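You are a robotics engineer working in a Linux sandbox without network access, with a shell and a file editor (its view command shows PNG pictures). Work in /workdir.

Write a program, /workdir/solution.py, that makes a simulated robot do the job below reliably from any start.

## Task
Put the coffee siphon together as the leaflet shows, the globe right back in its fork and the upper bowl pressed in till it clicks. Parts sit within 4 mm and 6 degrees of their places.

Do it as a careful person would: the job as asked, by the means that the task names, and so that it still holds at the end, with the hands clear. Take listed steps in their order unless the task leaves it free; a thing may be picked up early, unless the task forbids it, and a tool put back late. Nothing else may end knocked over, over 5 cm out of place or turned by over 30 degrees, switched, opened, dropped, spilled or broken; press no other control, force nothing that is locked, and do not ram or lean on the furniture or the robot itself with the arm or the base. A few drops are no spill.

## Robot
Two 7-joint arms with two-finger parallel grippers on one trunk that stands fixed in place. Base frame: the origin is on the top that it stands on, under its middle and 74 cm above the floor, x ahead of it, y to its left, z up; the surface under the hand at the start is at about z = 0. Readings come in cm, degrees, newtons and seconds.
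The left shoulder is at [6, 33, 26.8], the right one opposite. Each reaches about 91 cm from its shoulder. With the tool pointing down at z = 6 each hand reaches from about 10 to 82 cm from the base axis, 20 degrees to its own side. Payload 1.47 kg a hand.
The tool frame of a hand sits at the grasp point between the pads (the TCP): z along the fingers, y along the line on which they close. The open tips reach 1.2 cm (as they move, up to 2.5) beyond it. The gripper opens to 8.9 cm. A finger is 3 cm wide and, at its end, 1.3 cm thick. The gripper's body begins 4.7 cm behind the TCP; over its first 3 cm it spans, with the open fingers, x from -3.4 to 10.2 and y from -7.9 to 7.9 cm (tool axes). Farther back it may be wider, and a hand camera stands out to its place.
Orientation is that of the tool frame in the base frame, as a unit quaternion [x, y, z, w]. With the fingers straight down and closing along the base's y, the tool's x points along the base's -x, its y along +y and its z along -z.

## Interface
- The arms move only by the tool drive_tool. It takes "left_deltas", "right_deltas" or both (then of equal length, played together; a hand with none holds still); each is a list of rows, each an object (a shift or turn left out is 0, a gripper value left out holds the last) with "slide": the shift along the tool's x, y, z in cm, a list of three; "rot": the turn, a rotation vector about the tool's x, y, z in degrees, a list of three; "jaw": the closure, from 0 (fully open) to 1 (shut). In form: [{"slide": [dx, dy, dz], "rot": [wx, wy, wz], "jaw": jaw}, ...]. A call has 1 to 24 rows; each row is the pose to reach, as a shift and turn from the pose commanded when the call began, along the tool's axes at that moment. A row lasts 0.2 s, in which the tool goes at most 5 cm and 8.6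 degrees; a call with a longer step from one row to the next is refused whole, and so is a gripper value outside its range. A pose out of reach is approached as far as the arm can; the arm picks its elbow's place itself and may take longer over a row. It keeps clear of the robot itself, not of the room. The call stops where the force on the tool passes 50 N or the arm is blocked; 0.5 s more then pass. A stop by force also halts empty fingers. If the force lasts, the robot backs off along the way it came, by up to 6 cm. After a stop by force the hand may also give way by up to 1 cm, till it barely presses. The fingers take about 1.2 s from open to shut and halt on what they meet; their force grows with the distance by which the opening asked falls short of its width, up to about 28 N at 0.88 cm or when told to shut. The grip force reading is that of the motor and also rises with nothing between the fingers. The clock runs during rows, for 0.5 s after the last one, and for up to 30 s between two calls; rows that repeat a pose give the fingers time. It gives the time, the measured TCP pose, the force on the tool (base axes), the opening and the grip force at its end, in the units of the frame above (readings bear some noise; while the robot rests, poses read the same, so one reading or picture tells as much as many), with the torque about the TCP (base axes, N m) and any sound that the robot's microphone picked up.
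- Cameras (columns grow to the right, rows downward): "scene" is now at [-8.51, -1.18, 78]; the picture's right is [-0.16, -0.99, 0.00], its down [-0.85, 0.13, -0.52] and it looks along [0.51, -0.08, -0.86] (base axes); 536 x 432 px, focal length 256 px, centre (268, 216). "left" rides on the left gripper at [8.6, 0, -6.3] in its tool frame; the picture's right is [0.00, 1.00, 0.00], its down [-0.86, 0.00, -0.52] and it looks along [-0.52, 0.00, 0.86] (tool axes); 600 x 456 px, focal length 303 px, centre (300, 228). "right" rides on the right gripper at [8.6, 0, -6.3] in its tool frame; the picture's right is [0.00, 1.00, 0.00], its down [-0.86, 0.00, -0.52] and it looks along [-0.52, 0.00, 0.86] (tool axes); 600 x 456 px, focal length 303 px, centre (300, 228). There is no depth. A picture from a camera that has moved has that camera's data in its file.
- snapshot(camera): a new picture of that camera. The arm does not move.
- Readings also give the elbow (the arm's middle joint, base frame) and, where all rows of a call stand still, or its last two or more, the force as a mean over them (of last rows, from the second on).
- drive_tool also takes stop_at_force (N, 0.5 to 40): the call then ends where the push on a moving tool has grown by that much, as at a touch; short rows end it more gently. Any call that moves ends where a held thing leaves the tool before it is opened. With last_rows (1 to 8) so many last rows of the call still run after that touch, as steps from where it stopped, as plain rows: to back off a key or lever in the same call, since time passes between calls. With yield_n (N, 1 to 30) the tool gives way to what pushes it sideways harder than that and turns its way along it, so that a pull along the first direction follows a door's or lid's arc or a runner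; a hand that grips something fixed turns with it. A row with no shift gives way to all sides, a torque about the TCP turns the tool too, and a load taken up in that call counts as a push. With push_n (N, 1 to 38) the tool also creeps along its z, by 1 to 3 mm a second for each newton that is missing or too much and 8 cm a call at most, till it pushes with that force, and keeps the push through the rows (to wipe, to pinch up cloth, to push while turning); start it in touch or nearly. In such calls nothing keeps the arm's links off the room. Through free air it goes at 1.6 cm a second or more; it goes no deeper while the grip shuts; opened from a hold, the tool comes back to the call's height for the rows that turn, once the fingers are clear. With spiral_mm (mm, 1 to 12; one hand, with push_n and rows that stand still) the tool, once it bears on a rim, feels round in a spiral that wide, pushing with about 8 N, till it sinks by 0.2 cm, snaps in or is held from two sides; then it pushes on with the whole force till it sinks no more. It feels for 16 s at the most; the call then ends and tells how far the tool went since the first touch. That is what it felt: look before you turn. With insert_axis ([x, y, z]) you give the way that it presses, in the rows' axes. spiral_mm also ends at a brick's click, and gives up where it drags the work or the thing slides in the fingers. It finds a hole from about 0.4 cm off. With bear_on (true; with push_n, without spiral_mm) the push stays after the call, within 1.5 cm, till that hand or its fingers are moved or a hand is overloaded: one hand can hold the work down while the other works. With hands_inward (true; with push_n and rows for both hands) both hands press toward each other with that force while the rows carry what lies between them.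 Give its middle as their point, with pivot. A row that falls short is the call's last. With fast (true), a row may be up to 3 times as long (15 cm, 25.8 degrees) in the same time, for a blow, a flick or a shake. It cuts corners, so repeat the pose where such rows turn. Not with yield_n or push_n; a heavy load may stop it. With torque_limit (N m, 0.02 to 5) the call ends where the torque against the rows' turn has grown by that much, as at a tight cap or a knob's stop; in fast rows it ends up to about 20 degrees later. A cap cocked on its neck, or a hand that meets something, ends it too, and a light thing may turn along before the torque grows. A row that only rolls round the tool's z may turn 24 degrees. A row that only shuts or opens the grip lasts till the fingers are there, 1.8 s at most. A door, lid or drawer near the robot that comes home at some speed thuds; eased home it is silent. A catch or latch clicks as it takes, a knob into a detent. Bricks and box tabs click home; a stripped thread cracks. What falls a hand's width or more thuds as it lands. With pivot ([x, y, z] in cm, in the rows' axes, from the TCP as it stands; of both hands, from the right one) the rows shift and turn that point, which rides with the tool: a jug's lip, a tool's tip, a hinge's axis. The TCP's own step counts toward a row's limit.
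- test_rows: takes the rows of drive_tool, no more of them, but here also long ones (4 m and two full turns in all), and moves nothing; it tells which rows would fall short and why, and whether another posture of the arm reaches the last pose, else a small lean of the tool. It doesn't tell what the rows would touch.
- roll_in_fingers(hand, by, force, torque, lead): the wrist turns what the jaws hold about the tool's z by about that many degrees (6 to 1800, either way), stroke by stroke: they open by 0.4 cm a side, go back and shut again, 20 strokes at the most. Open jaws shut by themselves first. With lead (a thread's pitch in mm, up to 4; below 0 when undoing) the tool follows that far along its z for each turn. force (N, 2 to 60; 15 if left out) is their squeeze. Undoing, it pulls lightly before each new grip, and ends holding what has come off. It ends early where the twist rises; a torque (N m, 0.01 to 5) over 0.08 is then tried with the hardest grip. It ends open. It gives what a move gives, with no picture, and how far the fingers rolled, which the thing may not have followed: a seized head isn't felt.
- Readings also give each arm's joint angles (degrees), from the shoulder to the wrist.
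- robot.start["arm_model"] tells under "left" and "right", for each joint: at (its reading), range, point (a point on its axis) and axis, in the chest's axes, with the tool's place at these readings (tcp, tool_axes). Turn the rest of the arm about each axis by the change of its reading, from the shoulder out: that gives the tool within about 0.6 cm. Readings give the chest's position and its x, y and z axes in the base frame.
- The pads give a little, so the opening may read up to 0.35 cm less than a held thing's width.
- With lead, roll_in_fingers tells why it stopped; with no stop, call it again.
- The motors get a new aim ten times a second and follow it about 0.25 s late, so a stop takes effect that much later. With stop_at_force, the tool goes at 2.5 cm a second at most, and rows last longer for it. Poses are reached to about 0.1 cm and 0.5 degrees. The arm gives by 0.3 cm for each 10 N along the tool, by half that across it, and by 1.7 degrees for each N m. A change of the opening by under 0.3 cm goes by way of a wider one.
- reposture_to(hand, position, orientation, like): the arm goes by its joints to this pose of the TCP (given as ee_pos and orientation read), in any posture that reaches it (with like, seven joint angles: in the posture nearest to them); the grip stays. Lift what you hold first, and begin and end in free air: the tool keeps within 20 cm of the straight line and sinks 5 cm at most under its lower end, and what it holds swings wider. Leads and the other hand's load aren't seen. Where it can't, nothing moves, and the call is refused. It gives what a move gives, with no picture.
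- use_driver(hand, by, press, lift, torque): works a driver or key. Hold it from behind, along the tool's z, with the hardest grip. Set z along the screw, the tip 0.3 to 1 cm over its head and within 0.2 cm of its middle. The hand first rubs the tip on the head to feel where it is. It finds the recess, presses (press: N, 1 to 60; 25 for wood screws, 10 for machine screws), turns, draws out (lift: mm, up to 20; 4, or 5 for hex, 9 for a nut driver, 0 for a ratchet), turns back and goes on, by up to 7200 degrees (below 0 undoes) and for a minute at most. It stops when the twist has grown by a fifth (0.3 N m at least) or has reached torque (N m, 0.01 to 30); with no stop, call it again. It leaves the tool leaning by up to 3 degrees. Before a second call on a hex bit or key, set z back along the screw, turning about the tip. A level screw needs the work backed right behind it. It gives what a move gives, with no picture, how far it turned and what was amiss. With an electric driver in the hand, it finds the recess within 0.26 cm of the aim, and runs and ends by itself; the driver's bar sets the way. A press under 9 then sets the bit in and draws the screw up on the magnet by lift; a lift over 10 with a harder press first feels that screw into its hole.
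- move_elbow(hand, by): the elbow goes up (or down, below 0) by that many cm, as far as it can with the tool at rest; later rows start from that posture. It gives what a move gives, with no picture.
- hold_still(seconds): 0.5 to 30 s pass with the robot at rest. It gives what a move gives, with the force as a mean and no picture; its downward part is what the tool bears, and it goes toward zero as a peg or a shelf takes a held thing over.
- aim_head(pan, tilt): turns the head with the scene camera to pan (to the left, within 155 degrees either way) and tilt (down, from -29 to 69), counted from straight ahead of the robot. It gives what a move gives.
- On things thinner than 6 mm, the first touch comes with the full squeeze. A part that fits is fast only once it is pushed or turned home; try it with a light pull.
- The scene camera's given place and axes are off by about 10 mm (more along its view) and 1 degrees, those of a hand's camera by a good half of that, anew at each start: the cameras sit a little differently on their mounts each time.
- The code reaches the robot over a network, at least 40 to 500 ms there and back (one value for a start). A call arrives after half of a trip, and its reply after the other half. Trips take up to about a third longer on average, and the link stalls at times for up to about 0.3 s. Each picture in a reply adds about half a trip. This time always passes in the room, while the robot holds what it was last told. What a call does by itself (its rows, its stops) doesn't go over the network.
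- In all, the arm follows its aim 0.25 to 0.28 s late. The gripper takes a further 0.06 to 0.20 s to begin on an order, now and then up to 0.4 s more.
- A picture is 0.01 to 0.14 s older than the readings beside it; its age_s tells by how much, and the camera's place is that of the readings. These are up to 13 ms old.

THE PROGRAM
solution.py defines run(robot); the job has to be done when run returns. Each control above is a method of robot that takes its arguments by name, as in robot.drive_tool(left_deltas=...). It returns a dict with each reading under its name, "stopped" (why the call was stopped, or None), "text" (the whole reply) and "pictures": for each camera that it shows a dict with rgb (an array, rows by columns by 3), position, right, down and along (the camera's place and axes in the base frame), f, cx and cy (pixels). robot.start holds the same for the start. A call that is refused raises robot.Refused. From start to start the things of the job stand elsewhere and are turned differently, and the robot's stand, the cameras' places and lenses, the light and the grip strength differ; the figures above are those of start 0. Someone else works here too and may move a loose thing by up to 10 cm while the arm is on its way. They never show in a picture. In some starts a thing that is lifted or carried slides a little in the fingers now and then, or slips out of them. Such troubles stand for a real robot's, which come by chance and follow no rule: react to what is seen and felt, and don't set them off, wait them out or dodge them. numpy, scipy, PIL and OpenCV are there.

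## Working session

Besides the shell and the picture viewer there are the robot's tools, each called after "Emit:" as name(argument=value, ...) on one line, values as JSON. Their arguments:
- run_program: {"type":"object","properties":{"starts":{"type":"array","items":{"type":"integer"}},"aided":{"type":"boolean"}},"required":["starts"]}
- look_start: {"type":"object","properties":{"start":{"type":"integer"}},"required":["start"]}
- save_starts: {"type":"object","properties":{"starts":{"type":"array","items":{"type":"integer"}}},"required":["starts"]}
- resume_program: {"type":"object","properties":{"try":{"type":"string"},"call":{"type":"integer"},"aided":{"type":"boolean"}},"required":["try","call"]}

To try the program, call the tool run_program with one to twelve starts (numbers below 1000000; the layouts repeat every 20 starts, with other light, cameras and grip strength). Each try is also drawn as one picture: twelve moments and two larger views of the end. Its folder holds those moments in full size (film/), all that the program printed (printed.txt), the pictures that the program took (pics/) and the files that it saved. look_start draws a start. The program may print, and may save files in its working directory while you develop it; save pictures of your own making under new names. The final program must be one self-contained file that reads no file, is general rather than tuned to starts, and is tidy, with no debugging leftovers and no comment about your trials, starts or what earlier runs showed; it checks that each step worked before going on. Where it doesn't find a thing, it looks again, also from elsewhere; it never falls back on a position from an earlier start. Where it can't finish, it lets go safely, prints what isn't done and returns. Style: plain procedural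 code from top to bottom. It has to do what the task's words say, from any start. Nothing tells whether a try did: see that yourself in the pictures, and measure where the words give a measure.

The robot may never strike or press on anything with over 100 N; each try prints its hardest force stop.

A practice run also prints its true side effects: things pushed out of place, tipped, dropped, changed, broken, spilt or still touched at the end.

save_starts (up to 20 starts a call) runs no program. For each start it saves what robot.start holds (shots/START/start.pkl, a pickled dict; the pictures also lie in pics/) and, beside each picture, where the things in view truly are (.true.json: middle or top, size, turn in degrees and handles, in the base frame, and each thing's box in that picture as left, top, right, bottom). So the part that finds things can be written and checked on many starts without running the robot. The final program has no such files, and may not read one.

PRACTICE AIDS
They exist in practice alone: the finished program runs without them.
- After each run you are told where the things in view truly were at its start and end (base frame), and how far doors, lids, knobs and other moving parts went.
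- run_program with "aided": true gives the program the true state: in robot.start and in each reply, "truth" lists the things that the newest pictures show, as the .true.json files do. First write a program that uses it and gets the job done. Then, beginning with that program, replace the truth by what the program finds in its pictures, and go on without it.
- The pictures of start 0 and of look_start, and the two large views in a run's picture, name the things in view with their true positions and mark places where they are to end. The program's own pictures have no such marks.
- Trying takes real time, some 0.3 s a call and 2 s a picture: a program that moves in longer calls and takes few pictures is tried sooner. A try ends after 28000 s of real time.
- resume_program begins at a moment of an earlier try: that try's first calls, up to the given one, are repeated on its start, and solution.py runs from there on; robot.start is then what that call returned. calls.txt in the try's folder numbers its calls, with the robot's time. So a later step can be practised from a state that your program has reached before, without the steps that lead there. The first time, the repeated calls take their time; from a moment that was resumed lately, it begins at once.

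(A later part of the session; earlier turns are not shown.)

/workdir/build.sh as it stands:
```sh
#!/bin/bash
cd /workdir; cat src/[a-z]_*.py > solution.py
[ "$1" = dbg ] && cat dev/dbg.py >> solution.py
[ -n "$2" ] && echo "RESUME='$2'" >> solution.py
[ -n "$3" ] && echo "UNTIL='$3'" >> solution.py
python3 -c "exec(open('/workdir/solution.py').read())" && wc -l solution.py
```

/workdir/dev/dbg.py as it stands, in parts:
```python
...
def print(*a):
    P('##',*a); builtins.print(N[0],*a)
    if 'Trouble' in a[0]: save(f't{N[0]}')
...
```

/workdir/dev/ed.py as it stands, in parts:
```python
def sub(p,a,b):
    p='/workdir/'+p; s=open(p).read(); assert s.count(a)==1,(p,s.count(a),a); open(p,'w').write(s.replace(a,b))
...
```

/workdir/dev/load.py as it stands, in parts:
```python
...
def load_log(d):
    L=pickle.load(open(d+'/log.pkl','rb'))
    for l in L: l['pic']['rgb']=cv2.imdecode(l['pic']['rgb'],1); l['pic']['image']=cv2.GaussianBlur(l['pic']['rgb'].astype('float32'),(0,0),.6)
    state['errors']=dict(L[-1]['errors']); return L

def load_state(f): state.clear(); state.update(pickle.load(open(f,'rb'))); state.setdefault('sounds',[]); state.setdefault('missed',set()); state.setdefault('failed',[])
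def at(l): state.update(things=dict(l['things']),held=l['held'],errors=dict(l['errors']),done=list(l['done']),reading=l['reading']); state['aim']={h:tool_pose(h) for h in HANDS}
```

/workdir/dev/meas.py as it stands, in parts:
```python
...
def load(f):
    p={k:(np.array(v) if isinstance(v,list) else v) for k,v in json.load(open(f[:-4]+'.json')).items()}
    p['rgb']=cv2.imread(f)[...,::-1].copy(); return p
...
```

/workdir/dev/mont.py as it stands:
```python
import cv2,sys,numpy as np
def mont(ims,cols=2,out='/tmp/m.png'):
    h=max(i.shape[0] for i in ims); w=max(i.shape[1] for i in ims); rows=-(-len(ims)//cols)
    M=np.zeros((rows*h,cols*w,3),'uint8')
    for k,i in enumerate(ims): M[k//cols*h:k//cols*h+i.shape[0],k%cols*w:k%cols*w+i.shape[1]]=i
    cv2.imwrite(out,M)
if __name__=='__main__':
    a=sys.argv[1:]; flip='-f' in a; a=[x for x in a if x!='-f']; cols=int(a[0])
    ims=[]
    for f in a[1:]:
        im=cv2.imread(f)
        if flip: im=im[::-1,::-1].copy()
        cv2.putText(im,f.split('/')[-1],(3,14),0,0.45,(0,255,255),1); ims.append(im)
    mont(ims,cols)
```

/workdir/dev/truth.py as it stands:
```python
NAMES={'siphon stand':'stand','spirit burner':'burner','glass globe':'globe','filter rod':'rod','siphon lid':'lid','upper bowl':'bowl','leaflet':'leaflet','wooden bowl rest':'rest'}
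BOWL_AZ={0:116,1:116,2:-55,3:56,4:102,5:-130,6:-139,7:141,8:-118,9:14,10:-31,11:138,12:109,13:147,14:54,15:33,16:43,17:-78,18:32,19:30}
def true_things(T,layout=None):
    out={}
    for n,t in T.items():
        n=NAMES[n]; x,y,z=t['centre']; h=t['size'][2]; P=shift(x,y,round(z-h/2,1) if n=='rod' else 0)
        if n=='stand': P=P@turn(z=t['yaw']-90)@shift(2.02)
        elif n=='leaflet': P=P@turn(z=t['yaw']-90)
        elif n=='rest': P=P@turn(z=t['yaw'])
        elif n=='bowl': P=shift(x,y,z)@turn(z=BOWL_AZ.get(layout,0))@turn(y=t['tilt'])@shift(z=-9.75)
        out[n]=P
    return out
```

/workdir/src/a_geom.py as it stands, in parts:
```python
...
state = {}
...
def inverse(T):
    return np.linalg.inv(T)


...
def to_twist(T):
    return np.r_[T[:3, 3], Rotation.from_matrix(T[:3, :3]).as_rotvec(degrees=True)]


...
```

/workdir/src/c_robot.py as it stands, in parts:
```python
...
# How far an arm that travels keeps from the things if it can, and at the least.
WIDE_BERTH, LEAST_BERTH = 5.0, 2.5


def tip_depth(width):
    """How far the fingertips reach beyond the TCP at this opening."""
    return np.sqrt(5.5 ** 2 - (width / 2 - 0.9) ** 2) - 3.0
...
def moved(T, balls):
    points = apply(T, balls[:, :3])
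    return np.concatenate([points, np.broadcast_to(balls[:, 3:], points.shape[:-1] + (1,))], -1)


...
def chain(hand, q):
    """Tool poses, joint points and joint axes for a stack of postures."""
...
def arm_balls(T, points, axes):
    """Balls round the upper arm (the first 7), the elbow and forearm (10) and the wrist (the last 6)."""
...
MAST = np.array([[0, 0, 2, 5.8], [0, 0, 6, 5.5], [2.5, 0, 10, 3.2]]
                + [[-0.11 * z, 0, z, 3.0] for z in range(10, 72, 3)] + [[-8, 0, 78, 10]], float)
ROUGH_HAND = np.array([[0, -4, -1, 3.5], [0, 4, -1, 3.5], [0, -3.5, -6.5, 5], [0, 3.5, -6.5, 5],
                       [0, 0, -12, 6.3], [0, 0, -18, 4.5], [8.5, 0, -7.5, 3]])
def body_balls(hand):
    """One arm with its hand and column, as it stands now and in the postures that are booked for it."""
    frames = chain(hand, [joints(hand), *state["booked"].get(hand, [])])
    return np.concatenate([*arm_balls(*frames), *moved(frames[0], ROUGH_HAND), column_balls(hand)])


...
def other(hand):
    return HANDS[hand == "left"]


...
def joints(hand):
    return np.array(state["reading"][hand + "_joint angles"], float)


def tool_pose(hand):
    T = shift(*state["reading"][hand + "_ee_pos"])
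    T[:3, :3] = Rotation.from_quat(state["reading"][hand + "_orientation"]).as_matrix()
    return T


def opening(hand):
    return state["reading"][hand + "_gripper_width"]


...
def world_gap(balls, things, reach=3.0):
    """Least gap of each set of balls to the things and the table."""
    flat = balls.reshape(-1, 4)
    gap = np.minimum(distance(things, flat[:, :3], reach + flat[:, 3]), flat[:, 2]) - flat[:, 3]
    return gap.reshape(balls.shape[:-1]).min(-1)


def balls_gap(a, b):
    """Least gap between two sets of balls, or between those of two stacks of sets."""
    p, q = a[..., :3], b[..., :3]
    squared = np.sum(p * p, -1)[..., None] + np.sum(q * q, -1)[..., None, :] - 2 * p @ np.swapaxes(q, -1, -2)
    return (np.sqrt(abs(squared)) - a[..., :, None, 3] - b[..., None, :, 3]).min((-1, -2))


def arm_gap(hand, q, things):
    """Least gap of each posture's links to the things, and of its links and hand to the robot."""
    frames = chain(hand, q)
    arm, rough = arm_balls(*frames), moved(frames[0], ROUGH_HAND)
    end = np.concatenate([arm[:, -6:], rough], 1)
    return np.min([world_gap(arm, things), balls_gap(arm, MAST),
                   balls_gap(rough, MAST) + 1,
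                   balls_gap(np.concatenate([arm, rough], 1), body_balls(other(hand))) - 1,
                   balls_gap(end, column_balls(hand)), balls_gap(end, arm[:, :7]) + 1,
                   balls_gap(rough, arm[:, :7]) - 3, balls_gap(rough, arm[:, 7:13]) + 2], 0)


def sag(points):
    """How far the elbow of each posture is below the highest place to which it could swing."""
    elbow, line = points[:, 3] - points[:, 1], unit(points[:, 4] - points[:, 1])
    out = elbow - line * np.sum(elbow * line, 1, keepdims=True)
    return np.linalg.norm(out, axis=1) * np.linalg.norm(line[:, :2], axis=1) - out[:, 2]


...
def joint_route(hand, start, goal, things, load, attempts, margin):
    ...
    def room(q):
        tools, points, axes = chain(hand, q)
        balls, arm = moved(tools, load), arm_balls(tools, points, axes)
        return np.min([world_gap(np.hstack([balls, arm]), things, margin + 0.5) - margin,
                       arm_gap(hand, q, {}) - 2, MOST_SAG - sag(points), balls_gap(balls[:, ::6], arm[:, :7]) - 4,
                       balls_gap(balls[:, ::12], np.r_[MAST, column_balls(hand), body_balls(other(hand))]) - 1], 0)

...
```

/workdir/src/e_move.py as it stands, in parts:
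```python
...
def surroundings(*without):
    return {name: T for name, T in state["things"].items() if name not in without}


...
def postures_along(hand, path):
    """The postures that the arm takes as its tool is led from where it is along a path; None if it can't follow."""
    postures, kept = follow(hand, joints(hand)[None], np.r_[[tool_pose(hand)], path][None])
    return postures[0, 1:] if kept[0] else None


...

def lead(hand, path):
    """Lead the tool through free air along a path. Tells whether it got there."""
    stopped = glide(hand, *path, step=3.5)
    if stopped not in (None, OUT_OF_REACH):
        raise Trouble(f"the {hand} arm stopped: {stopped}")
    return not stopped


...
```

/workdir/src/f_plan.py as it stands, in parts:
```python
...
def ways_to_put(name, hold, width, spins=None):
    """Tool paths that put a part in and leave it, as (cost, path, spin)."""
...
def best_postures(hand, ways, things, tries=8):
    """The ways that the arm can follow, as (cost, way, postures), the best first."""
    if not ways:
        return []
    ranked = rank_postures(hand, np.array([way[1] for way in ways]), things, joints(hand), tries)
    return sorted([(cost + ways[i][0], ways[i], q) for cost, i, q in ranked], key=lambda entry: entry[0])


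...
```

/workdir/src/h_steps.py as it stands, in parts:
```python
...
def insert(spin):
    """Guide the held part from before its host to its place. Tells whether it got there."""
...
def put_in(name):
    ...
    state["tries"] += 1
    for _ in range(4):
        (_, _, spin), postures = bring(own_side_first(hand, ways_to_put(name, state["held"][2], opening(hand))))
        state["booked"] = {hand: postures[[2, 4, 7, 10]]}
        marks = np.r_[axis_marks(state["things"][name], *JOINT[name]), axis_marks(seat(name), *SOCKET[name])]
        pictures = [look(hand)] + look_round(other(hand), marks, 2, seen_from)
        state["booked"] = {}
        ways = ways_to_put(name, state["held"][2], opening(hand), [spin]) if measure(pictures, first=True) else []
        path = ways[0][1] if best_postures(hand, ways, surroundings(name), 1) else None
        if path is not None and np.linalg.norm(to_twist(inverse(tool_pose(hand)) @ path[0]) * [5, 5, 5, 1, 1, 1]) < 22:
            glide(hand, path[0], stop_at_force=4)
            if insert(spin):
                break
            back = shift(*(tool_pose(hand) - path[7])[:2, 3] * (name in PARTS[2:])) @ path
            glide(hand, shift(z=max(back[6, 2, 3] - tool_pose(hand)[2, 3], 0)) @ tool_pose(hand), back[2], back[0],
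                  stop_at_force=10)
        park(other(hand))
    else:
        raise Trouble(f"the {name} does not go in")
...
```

```bash
cd /workdir && export OMP_NUM_THREADS=1 OPENBLAS_NUM_THREADS=1 && ./build.sh >/dev/null && cat > dev/q3.py <<'E'
exec(open('/workdir/dev/load.py').read())
def parts(h,q):
    fr=chain(h,q); a=np.concatenate([arm_balls(*fr),moved(fr[0],ROUGH_HAND)],1)[0]
    b=body_balls(other(h))
    d=np.linalg.norm(a[:,None,:3]-b[None,:,:3],axis=-1)-a[:,None,3]-b[None,:,3]
    i=np.argsort(d.ravel())[:5]
    return [(int(k//len(b)),int(k%len(b)),round(float(d.ravel()[k]),1)) for k in i]
load_state('runs/033_start164/state_t68.pkl'); state['booked']={}
print(joints('left'),joints('right'),tool_pose('left')[:3,3],tool_pose('right')[:3,3]); print(parts('left',joints('left')[None]))
L=load_log('runs/033_start164')
for i in range(13,18): r=L[i]['reading']; print(i,L[i]['pic']['camera'],r['time_s'],r['left_joint angles'],r['left_ee_pos'])
load_state('runs/033_start175/state_288.pkl')
L=load_log('runs/033_start175')
for i in range(71,76):
    at(L[i]); state['booked']={}; r=L[i]['reading']; print(i,L[i]['pic']['camera'],r['time_s'],r['left_joint angles'],r['left_ee_pos'],r['right_ee_pos'],parts('left',joints('left')[None]))
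E
python3 dev/q3.py; sed -n 300,312p runs/033_start175/calls.txt; sed -n 54,69p runs/033_start164/calls.txt; grep -c "other arm" runs/02[0-7]*/log.txt | grep -v ":0"
```

```text
[ 36.7   9.6  49.5 119.7 -59.9  65.2 -98.6] [-26.   10.6  22.5 135.7  41.2  68.4  34. ] [ 25.7  -14.67  21.51] [ 39.49 -20.73  10.03]
[(27, 1, 3.5), (28, 3, 4.0), (21, 3, 4.2), (27, 3, 4.4), (28, 1, 4.5)]
13 right 118.5 [-31.9, -28.9, -5.1, 106.0, -13.8, 98.1, 81.7] [27.33, 57.31, 46.71]
14 scene 120.2 [-31.9, -28.9, -5.1, 106.0, -13.8, 98.1, 81.7] [27.33, 57.31, 46.7]
15 left 129.6 [10.7, -0.9, 43.1, 135.3, 4.5, 20.4, 102.0] [36.73, -9.01, 18.48]
16 scene 131.2 [10.7, -0.9, 43.1, 135.3, 4.5, 20.4, 102.0] [36.73, -9.01, 18.48]
17 scene 176.4 [22.6, -27.6, -85.4, 89.8, 20.1, 114.7, -112.6] [23.51, 63.96, 43.85]
71 left 645.1 [55.2, 9.1, 33.8, 127.8, -18.8, 52.7, -44.8] [10.47, -10.16, 10.93] [22.05, -62.44, 43.84] [(20, 3, 4.5), (19, 3, 4.6), (21, 3, 5.1), (28, 1, 6.1), (27, 1, 6.2)]
72 left 648.8 [56.2, 13.9, 32.1, 128.9, -24.6, 49.0, -40.4] [11.07, -9.91, 7.38] [22.05, -62.45, 43.84] [(20, 3, 4.5), (19, 3, 5.0), (19, 1, 5.9), (20, 1, 6.1), (21, 1, 6.1)]
73 scene 660.5 [58.0, 14.6, 37.8, 120.7, -22.9, 58.6, -38.1] [6.48, -12.51, 11.6] [22.06, -62.44, 43.84] [(19, 3, 3.8), (20, 3, 3.9), (21, 3, 4.1), (20, 4, 4.2), (27, 1, 4.7)]
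74 scene 674.7 [23.8, 60.5, 117.6, 95.5, -59.2, 124.1, -14.2] [10.13, -9.93, 33.84] [22.06, -62.44, 43.84] [(25, 3, 3.8), (23, 3, 5.0), (21, 6, 5.3), (29, 4, 5.3), (29, 3, 5.4)]
75 scene 708.9 [-99.3, -62.4, 130.1, 63.4, 45.7, 53.8, 126.1] [51.74, -26.24, 11.22] [22.06, -62.44, 43.84] [(11, 3, 14.1), (9, 3, 15.2), (12, 3, 15.7), (11, 1, 16.1), (9, 1, 16.5)]
300 651.3 s drive_tool
301 653.0 s drive_tool
302 659.3 s drive_tool
303 660.5 s hold_still
304 660.7 s snapshot
305 664.1 s drive_tool
306 671.7 s drive_tool
307 673.4 s drive_tool
308 674.7 s hold_still
309 674.8 s snapshot
310 679.7 s drive_tool
311 681.8 s reposture_to
312 687.3 s drive_tool
54 118.5 s hold_still
55 118.6 s snapshot
56 120.2 s hold_still
57 120.4 s snapshot
58 126.2 s drive_tool
59 128.4 s drive_tool
60 129.6 s hold_still
61 129.7 s snapshot
62 131.2 s hold_still
63 131.3 s snapshot
64 138.0 s drive_tool
65 143.5 s drive_tool
66 148.9 s drive_tool
67 150.8 s drive_tool
68 153.0 s hold_still
69 156.5 s drive_tool
runs/023_start57/log.txt:2
runs/027_start135/log.txt:1
```

```bash
cd /workdir && export OMP_NUM_THREADS=1 OPENBLAS_NUM_THREADS=1 && cat > dev/q4.py <<'E'
exec(open('/workdir/dev/load.py').read())
load_state('runs/033_start166/state_139.pkl')
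L=load_log('runs/033_start166')
for i,spin in ((47,30),(54,90),(61,150),(68,180),(82,90)):
    at(L[i]); state['booked']={}; hand,name,hold=state['held']
    nxt=L[i+1]; 
    state['held']=nxt['held']; state['things']=dict(nxt['things']); state['things'][name]=tool_pose(hand)@inverse(state['held'][2])
    ways=ways_to_put(name,state['held'][2],opening(hand),[spin])
    print(i,L[i]['pic']['camera'],len(ways),joints(hand),joints(other(hand)))
    if ways:
        p=ways[0][1]; print('  dev',np.linalg.norm(to_twist(inverse(tool_pose(hand)) @ p[0]) * [5, 5, 5, 1, 1, 1]),len(best_postures(hand,ways,surroundings(name),1)))
        q=postures_along(hand,p)
        if q is None: print('  no follow'); continue
        low,high=state['arms'][hand]['limits']
        print('  gap',arm_gap(hand,q,surroundings(name)).round(1),'slack',np.minimum(q-low,high-q).min(0).round(),'sag',sag(chain(hand,q)[1]).round(1))
E
python3 dev/q4.py
```

```text
47 left 0 [ 13.1 -53.1  20.8 155.3  17.6  77.   15.3] [   4.9   53.3   30.5   95.8   57.2   99.5 -113.6]
54 left 1 [ 28.7 -49.3   9.3 155.5   7.7  74.6 -33.8] [  12.2    4.    -0.6  153.2 -108.3  -75.3  -65.9]
  dev 1.8630768637795057 0
  gap [8.7 8.4 8.4 7.  5.8 4.8 4.  4.  3.8 4.1 4.9] slack [133.  53. 152.   0. 153.  89. 137.] sag [0.3 0.4 0.4 0.6 1.  1.4 1.9 1.9 1.8 1.7 1.6]
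61 left 1 [ 41.3 -49.6  -0.9 155.7   0.3  74.8 -85.6] [ 40.4  58.7 -12.8  71.2  77.6 126.2 -92.7]
  dev 1.1719051736454102 0
  gap [1.3 1.2 1.  2.1 3.4 4.8 6.3 6.2 6.2 6.2 6.6] slack [122.  55. 162.   0. 161.  91.  85.] sag [0.  0.  0.  0.  0.1 0.2 0.4 0.4 0.3 0.3 0.3]
68 left 1 [  46.3  -48.5   -5.7  155.1   -2.8   74.9 -113.6] [  38.1    1.6  -13.8  120.1 -131.4  -63.6 -130.6]
  dev 2.0682817962726903 0
  gap [6.6 6.8 7.1 7.4 7.4 6.9 6.6 6.6 6.7 6.9 7.3] slack [117.  57. 165.   1. 165.  91.  59.] sag [0.1 0.1 0.1 0.  0.  0.  0.2 0.2 0.2 0.1 0.1]
82 left 1 [ 12.8 -54.2  21.4 155.6  18.5  77.3 -44.9] [106.9 -43.  -13.5 147.5 142.6 -40.2  28.7]
  dev 2.5464650929047026 1
  gap [7.9 7.8 7.9 7.1 5.8 4.7 3.7 3.8 3.4 3.5 4.2] slack [148.  50. 140.   3. 143.  84. 127.] sag [2.2 2.3 2.4 3.  3.7 4.4 5.2 5.3 5.  4.7 4.3]
```

```bash
cd /workdir && export OMP_NUM_THREADS=1 OPENBLAS_NUM_THREADS=1 && cp -r src src_v5 && cat dev/ed.py && grep -n "world_gap(arm\|arm_balls\|body_balls" src/*.py && python3 -c "
import pickle
s=pickle.load(open('shots/0/start.pkl','rb')); print(s['arm_model']['right']['range'])"
```

```text
def sub(p,a,b):
    p='/workdir/'+p; s=open(p).read(); assert s.count(a)==1,(p,s.count(a),a); open(p,'w').write(s.replace(a,b))
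def block(p,a,b,new):
    p='/workdir/'+p; s=open(p).read(); i=s.index(a); j=s.index(b,i+1) if b else len(s); open(p,'w').write(s[:i]+new+s[j:])
src/c_robot.py:89:def arm_balls(T, points, axes):
src/c_robot.py:117:def body_balls(hand):
src/c_robot.py:120:    return np.concatenate([*arm_balls(*frames), *moved(frames[0], ROUGH_HAND), column_balls(hand)])
src/c_robot.py:201:    arm, rough = arm_balls(*frames), moved(frames[0], ROUGH_HAND)
src/c_robot.py:203:    return np.min([world_gap(arm, things), balls_gap(arm, MAST),
src/c_robot.py:205:                   balls_gap(np.concatenate([arm, rough], 1), body_balls(other(hand))) - 1,
src/c_robot.py:260:        balls, arm = moved(tools, load), arm_balls(tools, points, axes)
src/c_robot.py:263:                       balls_gap(balls[:, ::12], np.r_[MAST, column_balls(hand), body_balls(other(hand))]) - 1], 0)
src/d_fit.py:16:                   arm_balls(*chain(hand, joints(hand)))[0]]
src/g_look.py:21:    balls = np.r_[MAST, arm_balls(*chain(other(hand), joints(other(hand))))[0], column_balls("left"),
[[-175.0, 175.0], [-116.0, 118.0], [-175.0, 175.0], [-3.0, 181.0], [-175.0, 175.0], [-95.0, 178.0], [-175.0, 175.0]]
```

```bash
cd /workdir && export OMP_NUM_THREADS=1 OPENBLAS_NUM_THREADS=1 && python3 - <<'E'
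import sys; sys.path.insert(0,'dev')
from ed import *
sub('src/c_robot.py','''WIDE_BERTH, LEAST_BERTH = 5.0, 2.5
''','''WIDE_BERTH, LEAST_BERTH = 5.0, 2.5

# What is added to the balls of an arm to keep its elbow and forearm, which sweep fast and wide, farther off.
FOREARM_BERTH = np.outer([0] * 7 + [1.2] * 10 + [0] * 6, [0, 0, 0, 1])
''')
sub('src/c_robot.py','''    end = np.concatenate([arm[:, -6:], rough], 1)
    return np.min([world_gap(arm, things), balls_gap(arm, MAST),
                   balls_gap(rough, MAST) + 1,
                   balls_gap(np.concatenate([arm, rough], 1), body_balls(other(hand))) - 1,
''','''    end, fellow = np.concatenate([arm[:, -6:], rough], 1), body_balls(other(hand))
    return np.min([world_gap(arm + FOREARM_BERTH, things), balls_gap(arm, MAST), balls_gap(rough, MAST) + 1,
                   balls_gap(np.concatenate([arm, rough], 1), fellow) - 1, balls_gap(end, fellow[:7]) - 2.5,
''')
sub('src/c_robot.py','np.hstack([balls, arm]), things','np.hstack([balls, arm + FOREARM_BERTH]), things')
sub('src/h_steps.py','''        path = ways[0][1] if best_postures(hand, ways, surroundings(name), 1) else None
        if path is not None and np.linalg.norm(to_twist(inverse(tool_pose(hand)) @ path[0]) * [5, 5, 5, 1, 1, 1]) < 22:
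''','''        if ways and can_go_on(hand, ways[0][1], surroundings(name)):
            path = ways[0][1]
''')
sub('src/e_move.py','''def lead(hand, path):
''','''def can_go_on(hand, path, things):
    """Whether the tool is near the start of a path, and the arm can follow that path from there and keep clear."""
    postures = postures_along(hand, path)
    return (np.linalg.norm(to_twist(inverse(tool_pose(hand)) @ path[0]) * [5, 5, 5, 1, 1, 1]) < 22
            and postures is not None and arm_gap(hand, postures, things).min() > 0.5)


def lead(hand, path):
''')
E
cat dev/t_self.py; (time python3 dev/t_self.py 0 1 2 3 4 5 6 7 8 9 > /tmp/a.txt 2>&1 & python3 dev/t_self.py 10 11 12 13 14 15 16 17 18 19 > /tmp/b.txt 2>&1; wait) ; cat /tmp/a.txt /tmp/b.txt | cut -c1-250
```

```text
import sys
_argv=sys.argv; __name__='x'
exec(open('/workdir/dev/t_mock.py').read())
def wg(h,q):
    fr=chain(h,q); th=surroundings('unseen',*(state['held'] or ())[1:2] if state['held'] and state['held'][0]==h else ())
    return world_gap(np.hstack([moved(fr[0],ROUGH_HAND),arm_balls(*fr)]),th or TH,30)
G=[];LD=[]
_rp=Mock.reposture_to
def rp(s,hand,position,orientation,like):
    G.append(wg(hand,np.array([s.q[hand],like]))); return _rp(s,hand,position,orientation,like)
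Mock.reposture_to=rp
_lead=lead
def lead(h,p): LD.append(1); return _lead(h,p)
for L in map(int,sys.argv[1:]):
    G.clear(); LD.clear(); D=pickle.load(open(REF[L]['dir']+'/data.pkl','rb')); TH=REF[L]['things']; R=Mock(D['start']); t=time.time(); print(L,end=' ')
    try: run(R)
    except SystemError: pass
    g=np.array(G); print(f'   calls {R.n} sim {R.t:.0f} cpu {time.time()-t:.0f} lead {len(LD)} repost {len(G)} end<10: {(g[:,1]<10).sum()} start<10: {(g[:,0]<10).sum()}',flush=True)
0 | burner r t42 c5.9 | globe r t-0 c1.5 | bowl r t-90 c7.0 -> [ 54. -27.   2.] | bowl r t-75 c4.1 | rod r t-0 c2.6 | lid r t-0 c2.4 The siphon is put together.
   calls 276 sim 582 cpu 31 lead 54 repost 18 end<10: 6 start<10: 8
1 | burner r t42 c5.7 | globe r t-0 c1.6 | bowl r t75 c8.3 | rod r t-0 c2.3 | lid r t-0 c2.9 The siphon is put together.
   calls 258 sim 580 cpu 22 lead 52 repost 13 end<10: 3 start<10: 2
2 | burner r t42 c5.5 | globe r t-0 c1.7 | bowl r t-75 c2.7 | rod r t-0 c2.5 | lid r t-0 c2.8 The siphon is put together.
   calls 267 sim 580 cpu 24 lead 51 repost 25 end<10: 3 start<10: 5
3 | burner r t42 c6.3 | globe r t-0 c2.5 | bowl l t90 c5.1 -> [24. -9.  2.] | bowl l t75 c3.1 | rod r t-0 c3.0 | lid r t-0 c4.4 The siphon is put together.
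   calls 288 sim 635 cpu 37 lead 54 repost 25 end<10: 6 start<10: 3
4 | burner r t42 c7.5 | globe r t-0 c1.8 | bowl r t-90 c10.4 -> [ 57. -30.   2.] | bowl r t-75 c3.0 | rod l t-0 c2.7 | lid l t-0 c3.0 The siphon is put together.
   calls 273 sim 599 cpu 35 lead 52 repost 11 end<10: 0 start<10: 1
5 | burner r t42 c6.1 | globe r t-0 c1.7 | bowl l t-75 c3.3 | rod r t-0 c1.9 | lid l t-0 c2.5 The siphon is put together.
   calls 252 sim 522 cpu 24 lead 45 repost 18 end<10: 5 start<10: 4
6 | burner r t42 c8.4 | globe r t-0 c3.1 | bowl l t75 c2.7 | rod l t-0 c4.5 | lid r t-0 c3.9 The siphon is put together.
   calls 256 sim 531 cpu 30 lead 49 repost 17 end<10: 5 start<10: 5
7 | burner r t42 c6.6 -> [ 39. -21.   2.] | burner r t42 c8.1 | globe r t20 c8.0 | bowl r t75 c4.3 | rod r t-0 c4.6 | lid r t20 c8.8 The siphon is put together.
   calls 293 sim 600 cpu 63 lead 55 repost 25 end<10: 4 start<10: 7
8 | burner r t42 c5.4 | globe r t-0 c1.9 | bowl l t-75 c7.9 | rod l t-0 c7.4 | lid l t-0 c2.4 The siphon is put together.
   calls 247 sim 521 cpu 30 lead 47 repost 10 end<10: 3 start<10: 1
9 | burner r t42 c5.4 | globe r t-0 c1.8 | bowl r t-75 c5.1 | rod r t-0 c2.7 | lid l t-0 c2.6 The siphon is put together.
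   calls 263 sim 565 cpu 35 lead 48 repost 20 end<10: 4 start<10: 5
10 | burner l t42 c6.1 | globe r t-0 c1.8 | bowl r t-75 c4.0 | rod r t-0 c2.6 | lid r t-0 c2.3 The siphon is put together.
   calls 264 sim 567 cpu 23 lead 52 repost 22 end<10: 3 start<10: 7
11 | burner l t42 c6.3 | globe r t-0 c1.7 | bowl r t70 c6.5 | rod l t-0 c2.0 | lid r t-0 c2.2 The siphon is put together.
   calls 265 sim 531 cpu 40 lead 44 repost 26 end<10: 5 start<10: 4
12 | burner l t42 c5.6 | globe r t-0 c3.0 | bowl r t55 c3.5 | rod r t-0 c1.5 | lid r t-0 c2.7 The siphon is put together.
   calls 263 sim 562 cpu 35 lead 54 repost 22 end<10: 9 start<10: 7
13 | burner r t42 c5.3 | globe r t-0 c2.5 | bowl r t70 c6.5 | rod r t-0 c1.9 | lid l t-0 c2.5 The siphon is put together.
   calls 260 sim 551 cpu 40 lead 52 repost 18 end<10: 12 start<10: 11
14 | burner r t42 c5.9 | globe r t-0 c2.9 | bowl l t90 c6.6 -> [ 45. -30.   2.] | bowl r t-75 c3.2 | rod r t-0 c3.3 | lid l t-0 c3.0 The siphon is put together.
   calls 278 sim 575 cpu 42 lead 50 repost 23 end<10: 7 start<10: 7
15 | burner r t42 c6.4 | globe r t-0 c3.2 | bowl l t70 c14.9 -> [ 51. -30.   2.] | bowl r t75 c2.7 | rod r t-0 c1.7 | lid r t-0 c2.0 The siphon is put together.
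   calls 286 sim 617 cpu 53 lead 57 repost 22 end<10: 8 start<10: 8
16 | burner l t42 c6.2 | globe r t-0 c2.9 | bowl l t-75 c3.5 | rod r t-0 c2.0 | lid l t-0 c4.5 The siphon is put together.
   calls 266 sim 561 cpu 30 lead 50 repost 20 end<10: 8 start<10: 4
17 | burner r t42 c4.9 | globe r t-0 c2.1 | bowl r t75 c3.0 | rod r t-0 c2.4 | lid r t-0 c2.0 The siphon is put together.
   calls 262 sim 558 cpu 24 lead 52 repost 21 end<10: 5 start<10: 6
18 | burner l t42 c7.2 | globe l t-0 c5.2 | bowl l t75 c3.2 | rod l t-0 c1.6 | lid l t-0 c2.1 The siphon is put together.
   calls 266 sim 607 cpu 32 lead 49 repost 16 end<10: 0 start<10: 2
19 | globe r t20 c8.2 -> [ 21. -15.   6.] | burner r t-66 c5.7 | globe l t-0 c3.6 | bowl r t-75 c2.7 | rod r t-0 c2.5 | lid r t-0 c2.6 The siphon is put together.
   calls 270 sim 599 cpu 35 lead 48 repost 14 end<10: 5 start<10: 3
real	5m32.829s
user	5m25.870s
sys	0m3.767s
```

```bash
cd /workdir && ./build.sh && awk 'length>120' solution.py | wc -l && grep -n -i -E "debug|truth|pickle|open\(|start [0-9]|runs/|TODO" solution.py; cp solution.py dev/clean_036.py
```

```text
1995 solution.py
0
```

Emit:
run_program(starts=[200,203,204,207,209,210,211,212,213,215,216,219])

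```text
start 200: the program ran to its end; ended at 1178 s after 546 calls; force stops 0; side effects: none; picture: runs/036_start200/film.png
truly, at the start (base frame, cm): siphon stand middle [36.4, -17.7, 8.9], turned 53.0 degrees; spirit burner middle [44.7, -6.9, 2.3], turned 21.0 degrees; glass globe middle [55.6, -23.6, 5.6], turned 129.0 degrees; filter rod middle [24.0, 10.1, 12.1], turned 128.0 degrees; siphon lid middle [46.2, 5.3, 1.6], turned 172.0 degrees; upper bowl middle [24.9, -5.0, 2.8], turned -155.0 degrees; leaflet middle [39.5, -48.3, 13.3], turned 133.0 degrees; wooden bowl rest middle [26.8, 6.5, 5.2], turned 128.0 degrees
truly, at the end (base frame, cm): siphon stand middle [36.4, -17.7, 8.9], turned 53.0 degrees; spirit burner middle [38.1, -18.9, 3.7], turned 40.0 degrees; glass globe middle [38.0, -18.9, 12.5], turned 129.0 degrees; siphon lid middle [38.0, -18.9, 29.0], turned 161.0 degrees; upper bowl middle [38.0, -18.9, 18.4], turned -117.0 degrees; leaflet middle [39.5, -48.3, 13.3], turned 133.0 degrees
Trouble: the burner is no longer in the fingers.
Trouble: the globe is no longer in the fingers.
The siphon is put together.

start 203: the program ran to its end; ended at 768 s after 394 calls; force stops 0; side effects: none; picture: runs/036_start203/film.png
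truly, at the start (base frame, cm): siphon stand middle [35.9, -24.0, 8.9], turned -144.0 degrees; spirit burner middle [37.9, -3.2, 2.3], turned -56.0 degrees; glass globe middle [53.1, -31.2, 5.6], turned -174.0 degrees; filter rod middle [23.8, 13.8, 12.1], turned 123.0 degrees; siphon lid middle [49.6, -18.5, 1.6], turned 59.0 degrees; upper bowl middle [33.6, -0.8, 2.5], turned -34.0 degrees; leaflet middle [39.1, -55.4, 13.3], turned 133.0 degrees; wooden bowl rest middle [26.2, 10.1, 5.2], turned 123.0 degrees
truly, at the end (base frame, cm): siphon stand middle [35.9, -24.0, 8.9], turned -144.0 degrees; spirit burner middle [34.8, -22.4, 3.7], turned 15.0 degrees; glass globe middle [34.6, -22.3, 12.5], turned -157.0 degrees; siphon lid middle [34.5, -22.4, 29.0], turned -125.0 degrees; upper bowl middle [34.6, -22.3, 18.4], turned 128.0 degrees; leaflet middle [39.1, -55.4, 13.3], turned 133.0 degrees
The siphon is put together.

start 204: the program ran to its end; ended at 728 s after 400 calls; force stops 0; side effects: none; picture: runs/036_start204/film.png
truly, at the start (base frame, cm): siphon stand middle [34.7, -14.9, 8.9], turned 115.0 degrees; spirit burner middle [64.6, -27.0, 2.3], turned -76.0 degrees; glass globe middle [56.1, -16.7, 5.6], turned -74.0 degrees; filter rod middle [26.4, 7.0, 12.1], turned 111.0 degrees; siphon lid middle [50.2, -5.5, 1.6], turned -142.0 degrees; upper bowl middle [22.8, -5.8, 2.5], turned -168.0 degrees; leaflet middle [46.0, -56.8, 13.3], turned 124.0 degrees; wooden bowl rest middle [28.0, 2.8, 5.2], turned 111.0 degrees
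truly, at the end (base frame, cm): siphon stand middle [34.7, -14.9, 8.9], turned 115.0 degrees; spirit burner middle [36.4, -14.1, 3.7], turned 144.0 degrees; glass globe middle [36.4, -14.0, 12.5], turned -78.0 degrees; siphon lid middle [36.4, -14.0, 29.0], turned -157.0 degrees; upper bowl middle [36.4, -14.0, 18.4], turned -99.0 degrees; leaflet middle [46.0, -56.8, 13.3], turned 124.0 degrees
The siphon is put together.

start 207: the program ran to its end; ended at 1072 s after 540 calls; force stops 0; side effects: none; picture: runs/036_start207/film.png
truly, at the start (base frame, cm): siphon stand middle [6.2, -12.5, 8.9], turned 88.0 degrees; spirit burner middle [7.1, 19.9, 2.3], turned 50.0 degrees; glass globe middle [23.9, 4.9, 5.6], turned -122.0 degrees; filter rod middle [28.2, -31.4, 12.1], turned -69.0 degrees; siphon lid middle [7.9, 8.9, 1.6], turned 170.0 degrees; upper bowl middle [25.3, -7.9, 2.5], turned -129.0 degrees; wooden bowl rest middle [26.6, -27.2, 5.2], turned -69.0 degrees; leaflet middle [48.7, 14.0, 13.3], turned -95.0 degrees
truly, at the end (base frame, cm): siphon stand middle [6.2, -12.5, 8.9], turned 88.0 degrees; spirit burner middle [8.3, -12.5, 3.7], turned 112.0 degrees; glass globe middle [8.1, -12.5, 12.5], turned 160.0 degrees; siphon lid middle [8.1, -12.6, 29.0], turned 151.0 degrees; upper bowl middle [8.1, -12.5, 18.4], turned -65.0 degrees
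Trouble: the bowl is not where it was.
The siphon is put together.

start 209: the program ran to its end; ended at 1155 s after 514 calls; force stops 0; side effects: none; picture: runs/036_start209/film.png
truly, at the start (base frame, cm): siphon stand middle [39.2, -18.0, 8.9], turned -138.0 degrees; spirit burner middle [56.7, -7.4, 2.3], turned 84.0 degrees; glass globe middle [62.1, -22.5, 5.6], turned 45.0 degrees; filter rod middle [16.9, 3.3, 12.1], turned 147.0 degrees; siphon lid middle [47.8, 4.1, 1.6], turned -124.0 degrees; upper bowl middle [25.1, 5.4, 2.7], turned 104.0 degrees; leaflet middle [48.2, -58.9, 13.3], turned 121.0 degrees; wooden bowl rest middle [20.6, 0.8, 5.2], turned 147.0 degrees
truly, at the end (base frame, cm): siphon stand middle [38.1, -26.3, 8.9], turned -145.0 degrees; spirit burner middle [37.1, -24.7, 3.7], turned 45.0 degrees; glass globe middle [37.0, -24.8, 12.5], turned 68.0 degrees; siphon lid middle [37.1, -24.9, 29.0], turned -151.0 degrees; upper bowl middle [37.0, -24.8, 18.4], turned -89.0 degrees
Trouble: the stand is not where it was.
Trouble: the leaflet is not where it was.
The siphon is put together.

start 210: the program ran to its end; ended at 1001 s after 517 calls; force stops 0; side effects: none; picture: runs/036_start210/film.png
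truly, at the start (base frame, cm): siphon stand middle [56.5, -8.7, 8.9], turned -136.0 degrees; spirit burner middle [42.1, 11.4, 2.3], turned 39.0 degrees; glass globe middle [47.2, -29.5, 5.6], turned -42.0 degrees; filter rod middle [23.9, -7.1, 12.1], turned 153.0 degrees; siphon lid middle [33.7, 2.7, 1.6], turned -75.0 degrees; upper bowl middle [44.8, -17.2, 2.5], turned 59.0 degrees; wooden bowl rest middle [27.9, -9.2, 5.2], turned 153.0 degrees; leaflet middle [40.5, -50.5, 13.3], turned 129.0 degrees
truly, at the end (base frame, cm): siphon stand middle [56.5, -8.7, 8.9], turned -136.0 degrees; spirit burner middle [55.1, -7.2, 3.7], turned 90.0 degrees; glass globe middle [55.1, -7.3, 12.5], turned -5.0 degrees; siphon lid middle [55.1, -7.2, 29.0], turned -89.0 degrees; upper bowl middle [55.1, -7.3, 18.4], turned 55.0 degrees; leaflet middle [40.5, -50.5, 13.3], turned 129.0 degrees
Trouble: the globe is not where it was.
Trouble: the lid is no longer in the fingers.
The siphon is put together.

start 211: the program ran to its end; ended at 765 s after 392 calls; force stops 0; side effects: none; picture: runs/036_start211/film.png
truly, at the start (base frame, cm): siphon stand middle [42.1, 8.8, 8.9], turned 26.0 degrees; spirit burner middle [64.4, -16.5, 2.3], turned -27.0 degrees; glass globe middle [48.7, -15.8, 5.6], turned 1.0 degrees; filter rod middle [25.4, 2.0, 12.1], turned 142.0 degrees; siphon lid middle [60.9, -7.1, 1.6], turned -104.0 degrees; upper bowl middle [20.8, -6.9, 2.5], turned -132.0 degrees; wooden bowl rest middle [28.9, -0.8, 5.2], turned 142.0 degrees; leaflet middle [41.3, -56.1, 13.3], turned 149.0 degrees
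truly, at the end (base frame, cm): siphon stand middle [42.1, 8.8, 8.9], turned 26.0 degrees; spirit burner middle [43.0, 7.1, 3.7], turned -77.0 degrees; glass globe middle [42.9, 7.0, 12.5], turned 31.0 degrees; siphon lid middle [42.9, 7.0, 29.0], turned -90.0 degrees; upper bowl middle [42.9, 7.0, 18.4], turned 150.0 degrees; leaflet middle [41.3, -56.1, 13.3], turned 149.0 degrees
The siphon is put together.

start 212: the program ran to its end; ended at 1060 s after 514 calls; force stops 0; side effects: none; picture: runs/036_start212/film.png
truly, at the start (base frame, cm): siphon stand middle [33.4, -21.8, 8.9], turned -149.0 degrees; spirit burner middle [47.1, -6.5, 2.3], turned 84.0 degrees; glass globe middle [55.0, -21.1, 5.6], turned 36.0 degrees; filter rod middle [16.1, 3.9, 12.1], turned 134.0 degrees; siphon lid middle [21.9, 15.2, 1.6], turned -50.0 degrees; upper bowl middle [46.3, 6.2, 2.5], turned -161.0 degrees; leaflet middle [34.8, -53.9, 13.3], turned 140.0 degrees; wooden bowl rest middle [19.2, 0.6, 5.2], turned 134.0 degrees
truly, at the end (base frame, cm): siphon stand middle [33.4, -21.8, 8.9], turned -149.0 degrees; spirit burner middle [32.5, -20.0, 3.7], turned 78.0 degrees; glass globe middle [32.4, -20.1, 12.5], turned 42.0 degrees; siphon lid middle [32.4, -20.2, 29.0], turned -85.0 degrees; upper bowl middle [32.4, -20.1, 18.4], turned -2.0 degrees; leaflet middle [34.8, -53.9, 13.3], turned 140.0 degrees
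Trouble: the lid is no longer in the fingers.
Trouble: the lid is no longer in the fingers.
The siphon is put together.

start 213: the program ran to its end; ended at 1027 s after 521 calls; force stops 0; side effects: none; picture: runs/036_start213/film.png
truly, at the start (base frame, cm): siphon stand middle [37.7, -13.2, 8.9], turned -28.0 degrees; spirit burner middle [57.2, -15.9, 2.3], turned -83.0 degrees; glass globe middle [43.2, -32.7, 5.6], turned -65.0 degrees; filter rod middle [17.5, -0.7, 12.1], turned 135.0 degrees; siphon lid middle [49.5, -1.1, 1.6], turned 70.0 degrees; upper bowl middle [26.1, 5.0, 2.5], turned -123.0 degrees; leaflet middle [30.1, -58.0, 13.3], turned 136.0 degrees; wooden bowl rest middle [20.7, -3.9, 5.2], turned 135.0 degrees
truly, at the end (base frame, cm): siphon stand middle [37.7, -13.2, 8.9], turned -28.0 degrees; spirit burner middle [36.9, -15.0, 3.7], turned -75.0 degrees; glass globe middle [36.8, -14.9, 12.5], turned -31.0 degrees; siphon lid middle [36.9, -14.9, 29.0], turned 55.0 degrees; upper bowl middle [36.8, -14.9, 18.4], turned -152.0 degrees; leaflet middle [30.1, -58.0, 13.3], turned 136.0 degrees
Trouble: the burner is no longer in the fingers.
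Trouble: the burner is not where it was.
The siphon is put together.

start 215: the program ran to its end; ended at 913 s after 468 calls; force stops 0; side effects: none; picture: runs/036_start215/film.png
truly, at the start (base frame, cm): siphon stand middle [37.8, -18.3, 8.9], turned -43.0 degrees; spirit burner middle [48.2, -6.1, 2.3], turned -35.0 degrees; glass globe middle [57.6, -25.4, 5.6], turned 170.0 degrees; filter rod middle [15.9, 1.4, 12.1], turned 131.0 degrees; siphon lid middle [36.4, 10.9, 1.6], turned -97.0 degrees; upper bowl middle [13.9, -7.9, 2.8], turned 123.0 degrees; wooden bowl rest middle [18.9, -2.0, 5.2], turned 131.0 degrees; leaflet middle [36.5, -52.8, 13.3], turned 132.0 degrees
truly, at the end (base frame, cm): siphon stand middle [37.8, -18.3, 8.9], turned -43.0 degrees; spirit burner middle [36.4, -19.7, 3.7], turned -21.0 degrees; glass globe middle [36.5, -19.8, 12.5], turned 150.0 degrees; siphon lid middle [36.4, -19.8, 29.0], turned -153.0 degrees; upper bowl middle [36.5, -19.8, 18.4], turned -144.0 degrees; leaflet middle [36.5, -52.8, 13.3], turned 132.0 degrees
Trouble: the burner is not where it was.
The siphon is put together.

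start 216: the program ran to its end; ended at 756 s after 357 calls; force stops 0; side effects: none; picture: runs/036_start216/film.png
truly, at the start (base frame, cm): siphon stand middle [29.5, -15.3, 8.9], turned 49.0 degrees; spirit burner middle [62.8, -18.5, 2.3], turned -177.0 degrees; glass globe middle [44.0, -22.3, 5.6], turned 133.0 degrees; filter rod middle [20.9, 8.8, 12.1], turned 135.0 degrees; siphon lid middle [17.2, -0.4, 1.6], turned -135.0 degrees; upper bowl middle [53.8, 4.2, 2.5], turned 133.0 degrees; wooden bowl rest middle [24.0, 5.7, 5.2], turned 135.0 degrees; leaflet middle [35.1, -52.6, 13.3], turned 135.0 degrees
truly, at the end (base frame, cm): siphon stand middle [29.5, -15.3, 8.9], turned 49.0 degrees; spirit burner middle [31.1, -16.5, 3.7], turned 144.0 degrees; glass globe middle [31.1, -16.7, 12.5], turned 151.0 degrees; siphon lid middle [31.0, -16.8, 29.0], turned -146.0 degrees; upper bowl middle [31.1, -16.7, 18.4], turned -39.0 degrees; leaflet middle [35.1, -52.6, 13.3], turned 135.0 degrees
The siphon is put together.

start 219: the program ran to its end; ended at 1593 s after 768 calls; force stops 0; side effects: none; picture: runs/036_start219/film.png
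truly, at the start (base frame, cm): siphon stand middle [44.2, -15.3, 8.9], turned -50.0 degrees; spirit burner middle [57.0, -1.8, 2.3], turned -104.0 degrees; glass globe middle [55.5, -26.6, 5.6], turned 135.0 degrees; filter rod middle [25.8, 8.9, 12.1], turned 122.0 degrees; siphon lid middle [31.3, 19.7, 1.6], turned 152.0 degrees; upper bowl middle [37.9, 0.0, 2.5], turned 120.0 degrees; wooden bowl rest middle [28.3, 5.1, 5.2], turned 122.0 degrees; leaflet middle [48.9, -60.5, 13.3], turned 123.0 degrees
truly, at the end (base frame, cm): siphon stand middle [44.1, -15.2, 8.9], turned -50.0 degrees; spirit burner middle [42.5, -16.6, 3.7], turned -93.0 degrees; glass globe middle [42.6, -16.6, 12.5], turned -158.0 degrees; siphon lid middle [42.5, -16.6, 29.0], turned 90.0 degrees; upper bowl middle [42.6, -16.6, 18.4], turned 61.0 degrees
Trouble: the globe does not go in.
Trouble: the globe does not go in.
The siphon is put together.
```

```bash
cd /workdir && python3 - <<'E'
import numpy as np
D={200:((36.4,-17.7,53),(38.1,-18.9),(38.0,-18.9),(38.0,-18.9),(38.0,-18.9)),
203:((35.9,-24.0,-144),(34.8,-22.4),(34.6,-22.3),(34.5,-22.4),(34.6,-22.3)),
204:((34.7,-14.9,115),(36.4,-14.1),(36.4,-14.0),(36.4,-14.0),(36.4,-14.0)),
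207:((6.2,-12.5,88),(8.3,-12.5),(8.1,-12.5),(8.1,-12.6),(8.1,-12.5)),
209:((38.1,-26.3,-145),(37.1,-24.7),(37.0,-24.8),(37.1,-24.9),(37.0,-24.8)),
210:((56.5,-8.7,-136),(55.1,-7.2),(55.1,-7.3),(55.1,-7.2),(55.1,-7.3)),
211:((42.1,8.8,26),(43.0,7.1),(42.9,7.0),(42.9,7.0),(42.9,7.0)),
212:((33.4,-21.8,-149),(32.5,-20.0),(32.4,-20.1),(32.4,-20.2),(32.4,-20.1)),
213:((37.7,-13.2,-28),(36.9,-15.0),(36.8,-14.9),(36.9,-14.9),(36.8,-14.9)),
215:((37.8,-18.3,-43),(36.4,-19.7),(36.5,-19.8),(36.4,-19.8),(36.5,-19.8)),
216:((29.5,-15.3,49),(31.1,-16.5),(31.1,-16.7),(31.0,-16.8),(31.1,-16.7)),
219:((44.1,-15.2,-50),(42.5,-16.6),(42.6,-16.6),(42.5,-16.6),(42.6,-16.6))}
for s,(st,*p) in D.items():
    a=np.radians(st[2]-90); c=np.array(st[:2])+2.0*np.array([np.cos(a),np.sin(a)])
    print(s,'burner/globe/lid/bowl off the ring axis, mm:',(10*np.linalg.norm(np.array(p)-c,axis=1)).round(1))
E
ls runs/036_start219 runs/036_start219/film; python3 -c "
import cv2; print(cv2.imread('/workdir/runs/036_start219/film.png').shape)"
```

```text
200 burner/globe/lid/bowl off the ring axis, mm: [1. 0. 0. 0.]
203 burner/globe/lid/bowl off the ring axis, mm: [0.8 1.5 2.3 1.5]
204 burner/globe/lid/bowl off the ring axis, mm: [1.2 1.3 1.3 1.3]
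207 burner/globe/lid/bowl off the ring axis, mm: [1.2 1.2 1.  1.2]
209 burner/globe/lid/bowl off the ring axis, mm: [1.5 1.5 2.8 1.5]
210 burner/globe/lid/bowl off the ring axis, mm: [0.6 0.4 0.6 0.4]
211 burner/globe/lid/bowl off the ring axis, mm: [1.  0.8 0.8 0.8]
212 burner/globe/lid/bowl off the ring axis, mm: [1.6 0.3 1.2 0.3]
213 burner/globe/lid/bowl off the ring axis, mm: [1.4 0.8 1.5 0.8]
215 burner/globe/lid/bowl off the ring axis, mm: [0.7 0.7 0.5 0.7]
216 burner/globe/lid/bowl off the ring axis, mm: [1.4 1.3 1.9 1.3]
219 burner/globe/lid/bowl off the ring axis, mm: [1.3 1.2 1.3 1.2]
runs/036_start219:
calls.txt
film
film.png
pics
printed.txt
solution.py

runs/036_start219/film:
00_0s.png
01_256s.png
02_538s.png
03_689s.png
04_831s.png
05_1050s.png
06_1214s.png
07_1299s.png
08_1417s.png
09_1467s.png
10_1554s.png
11_1593s.png
(1000, 1280, 3)
```

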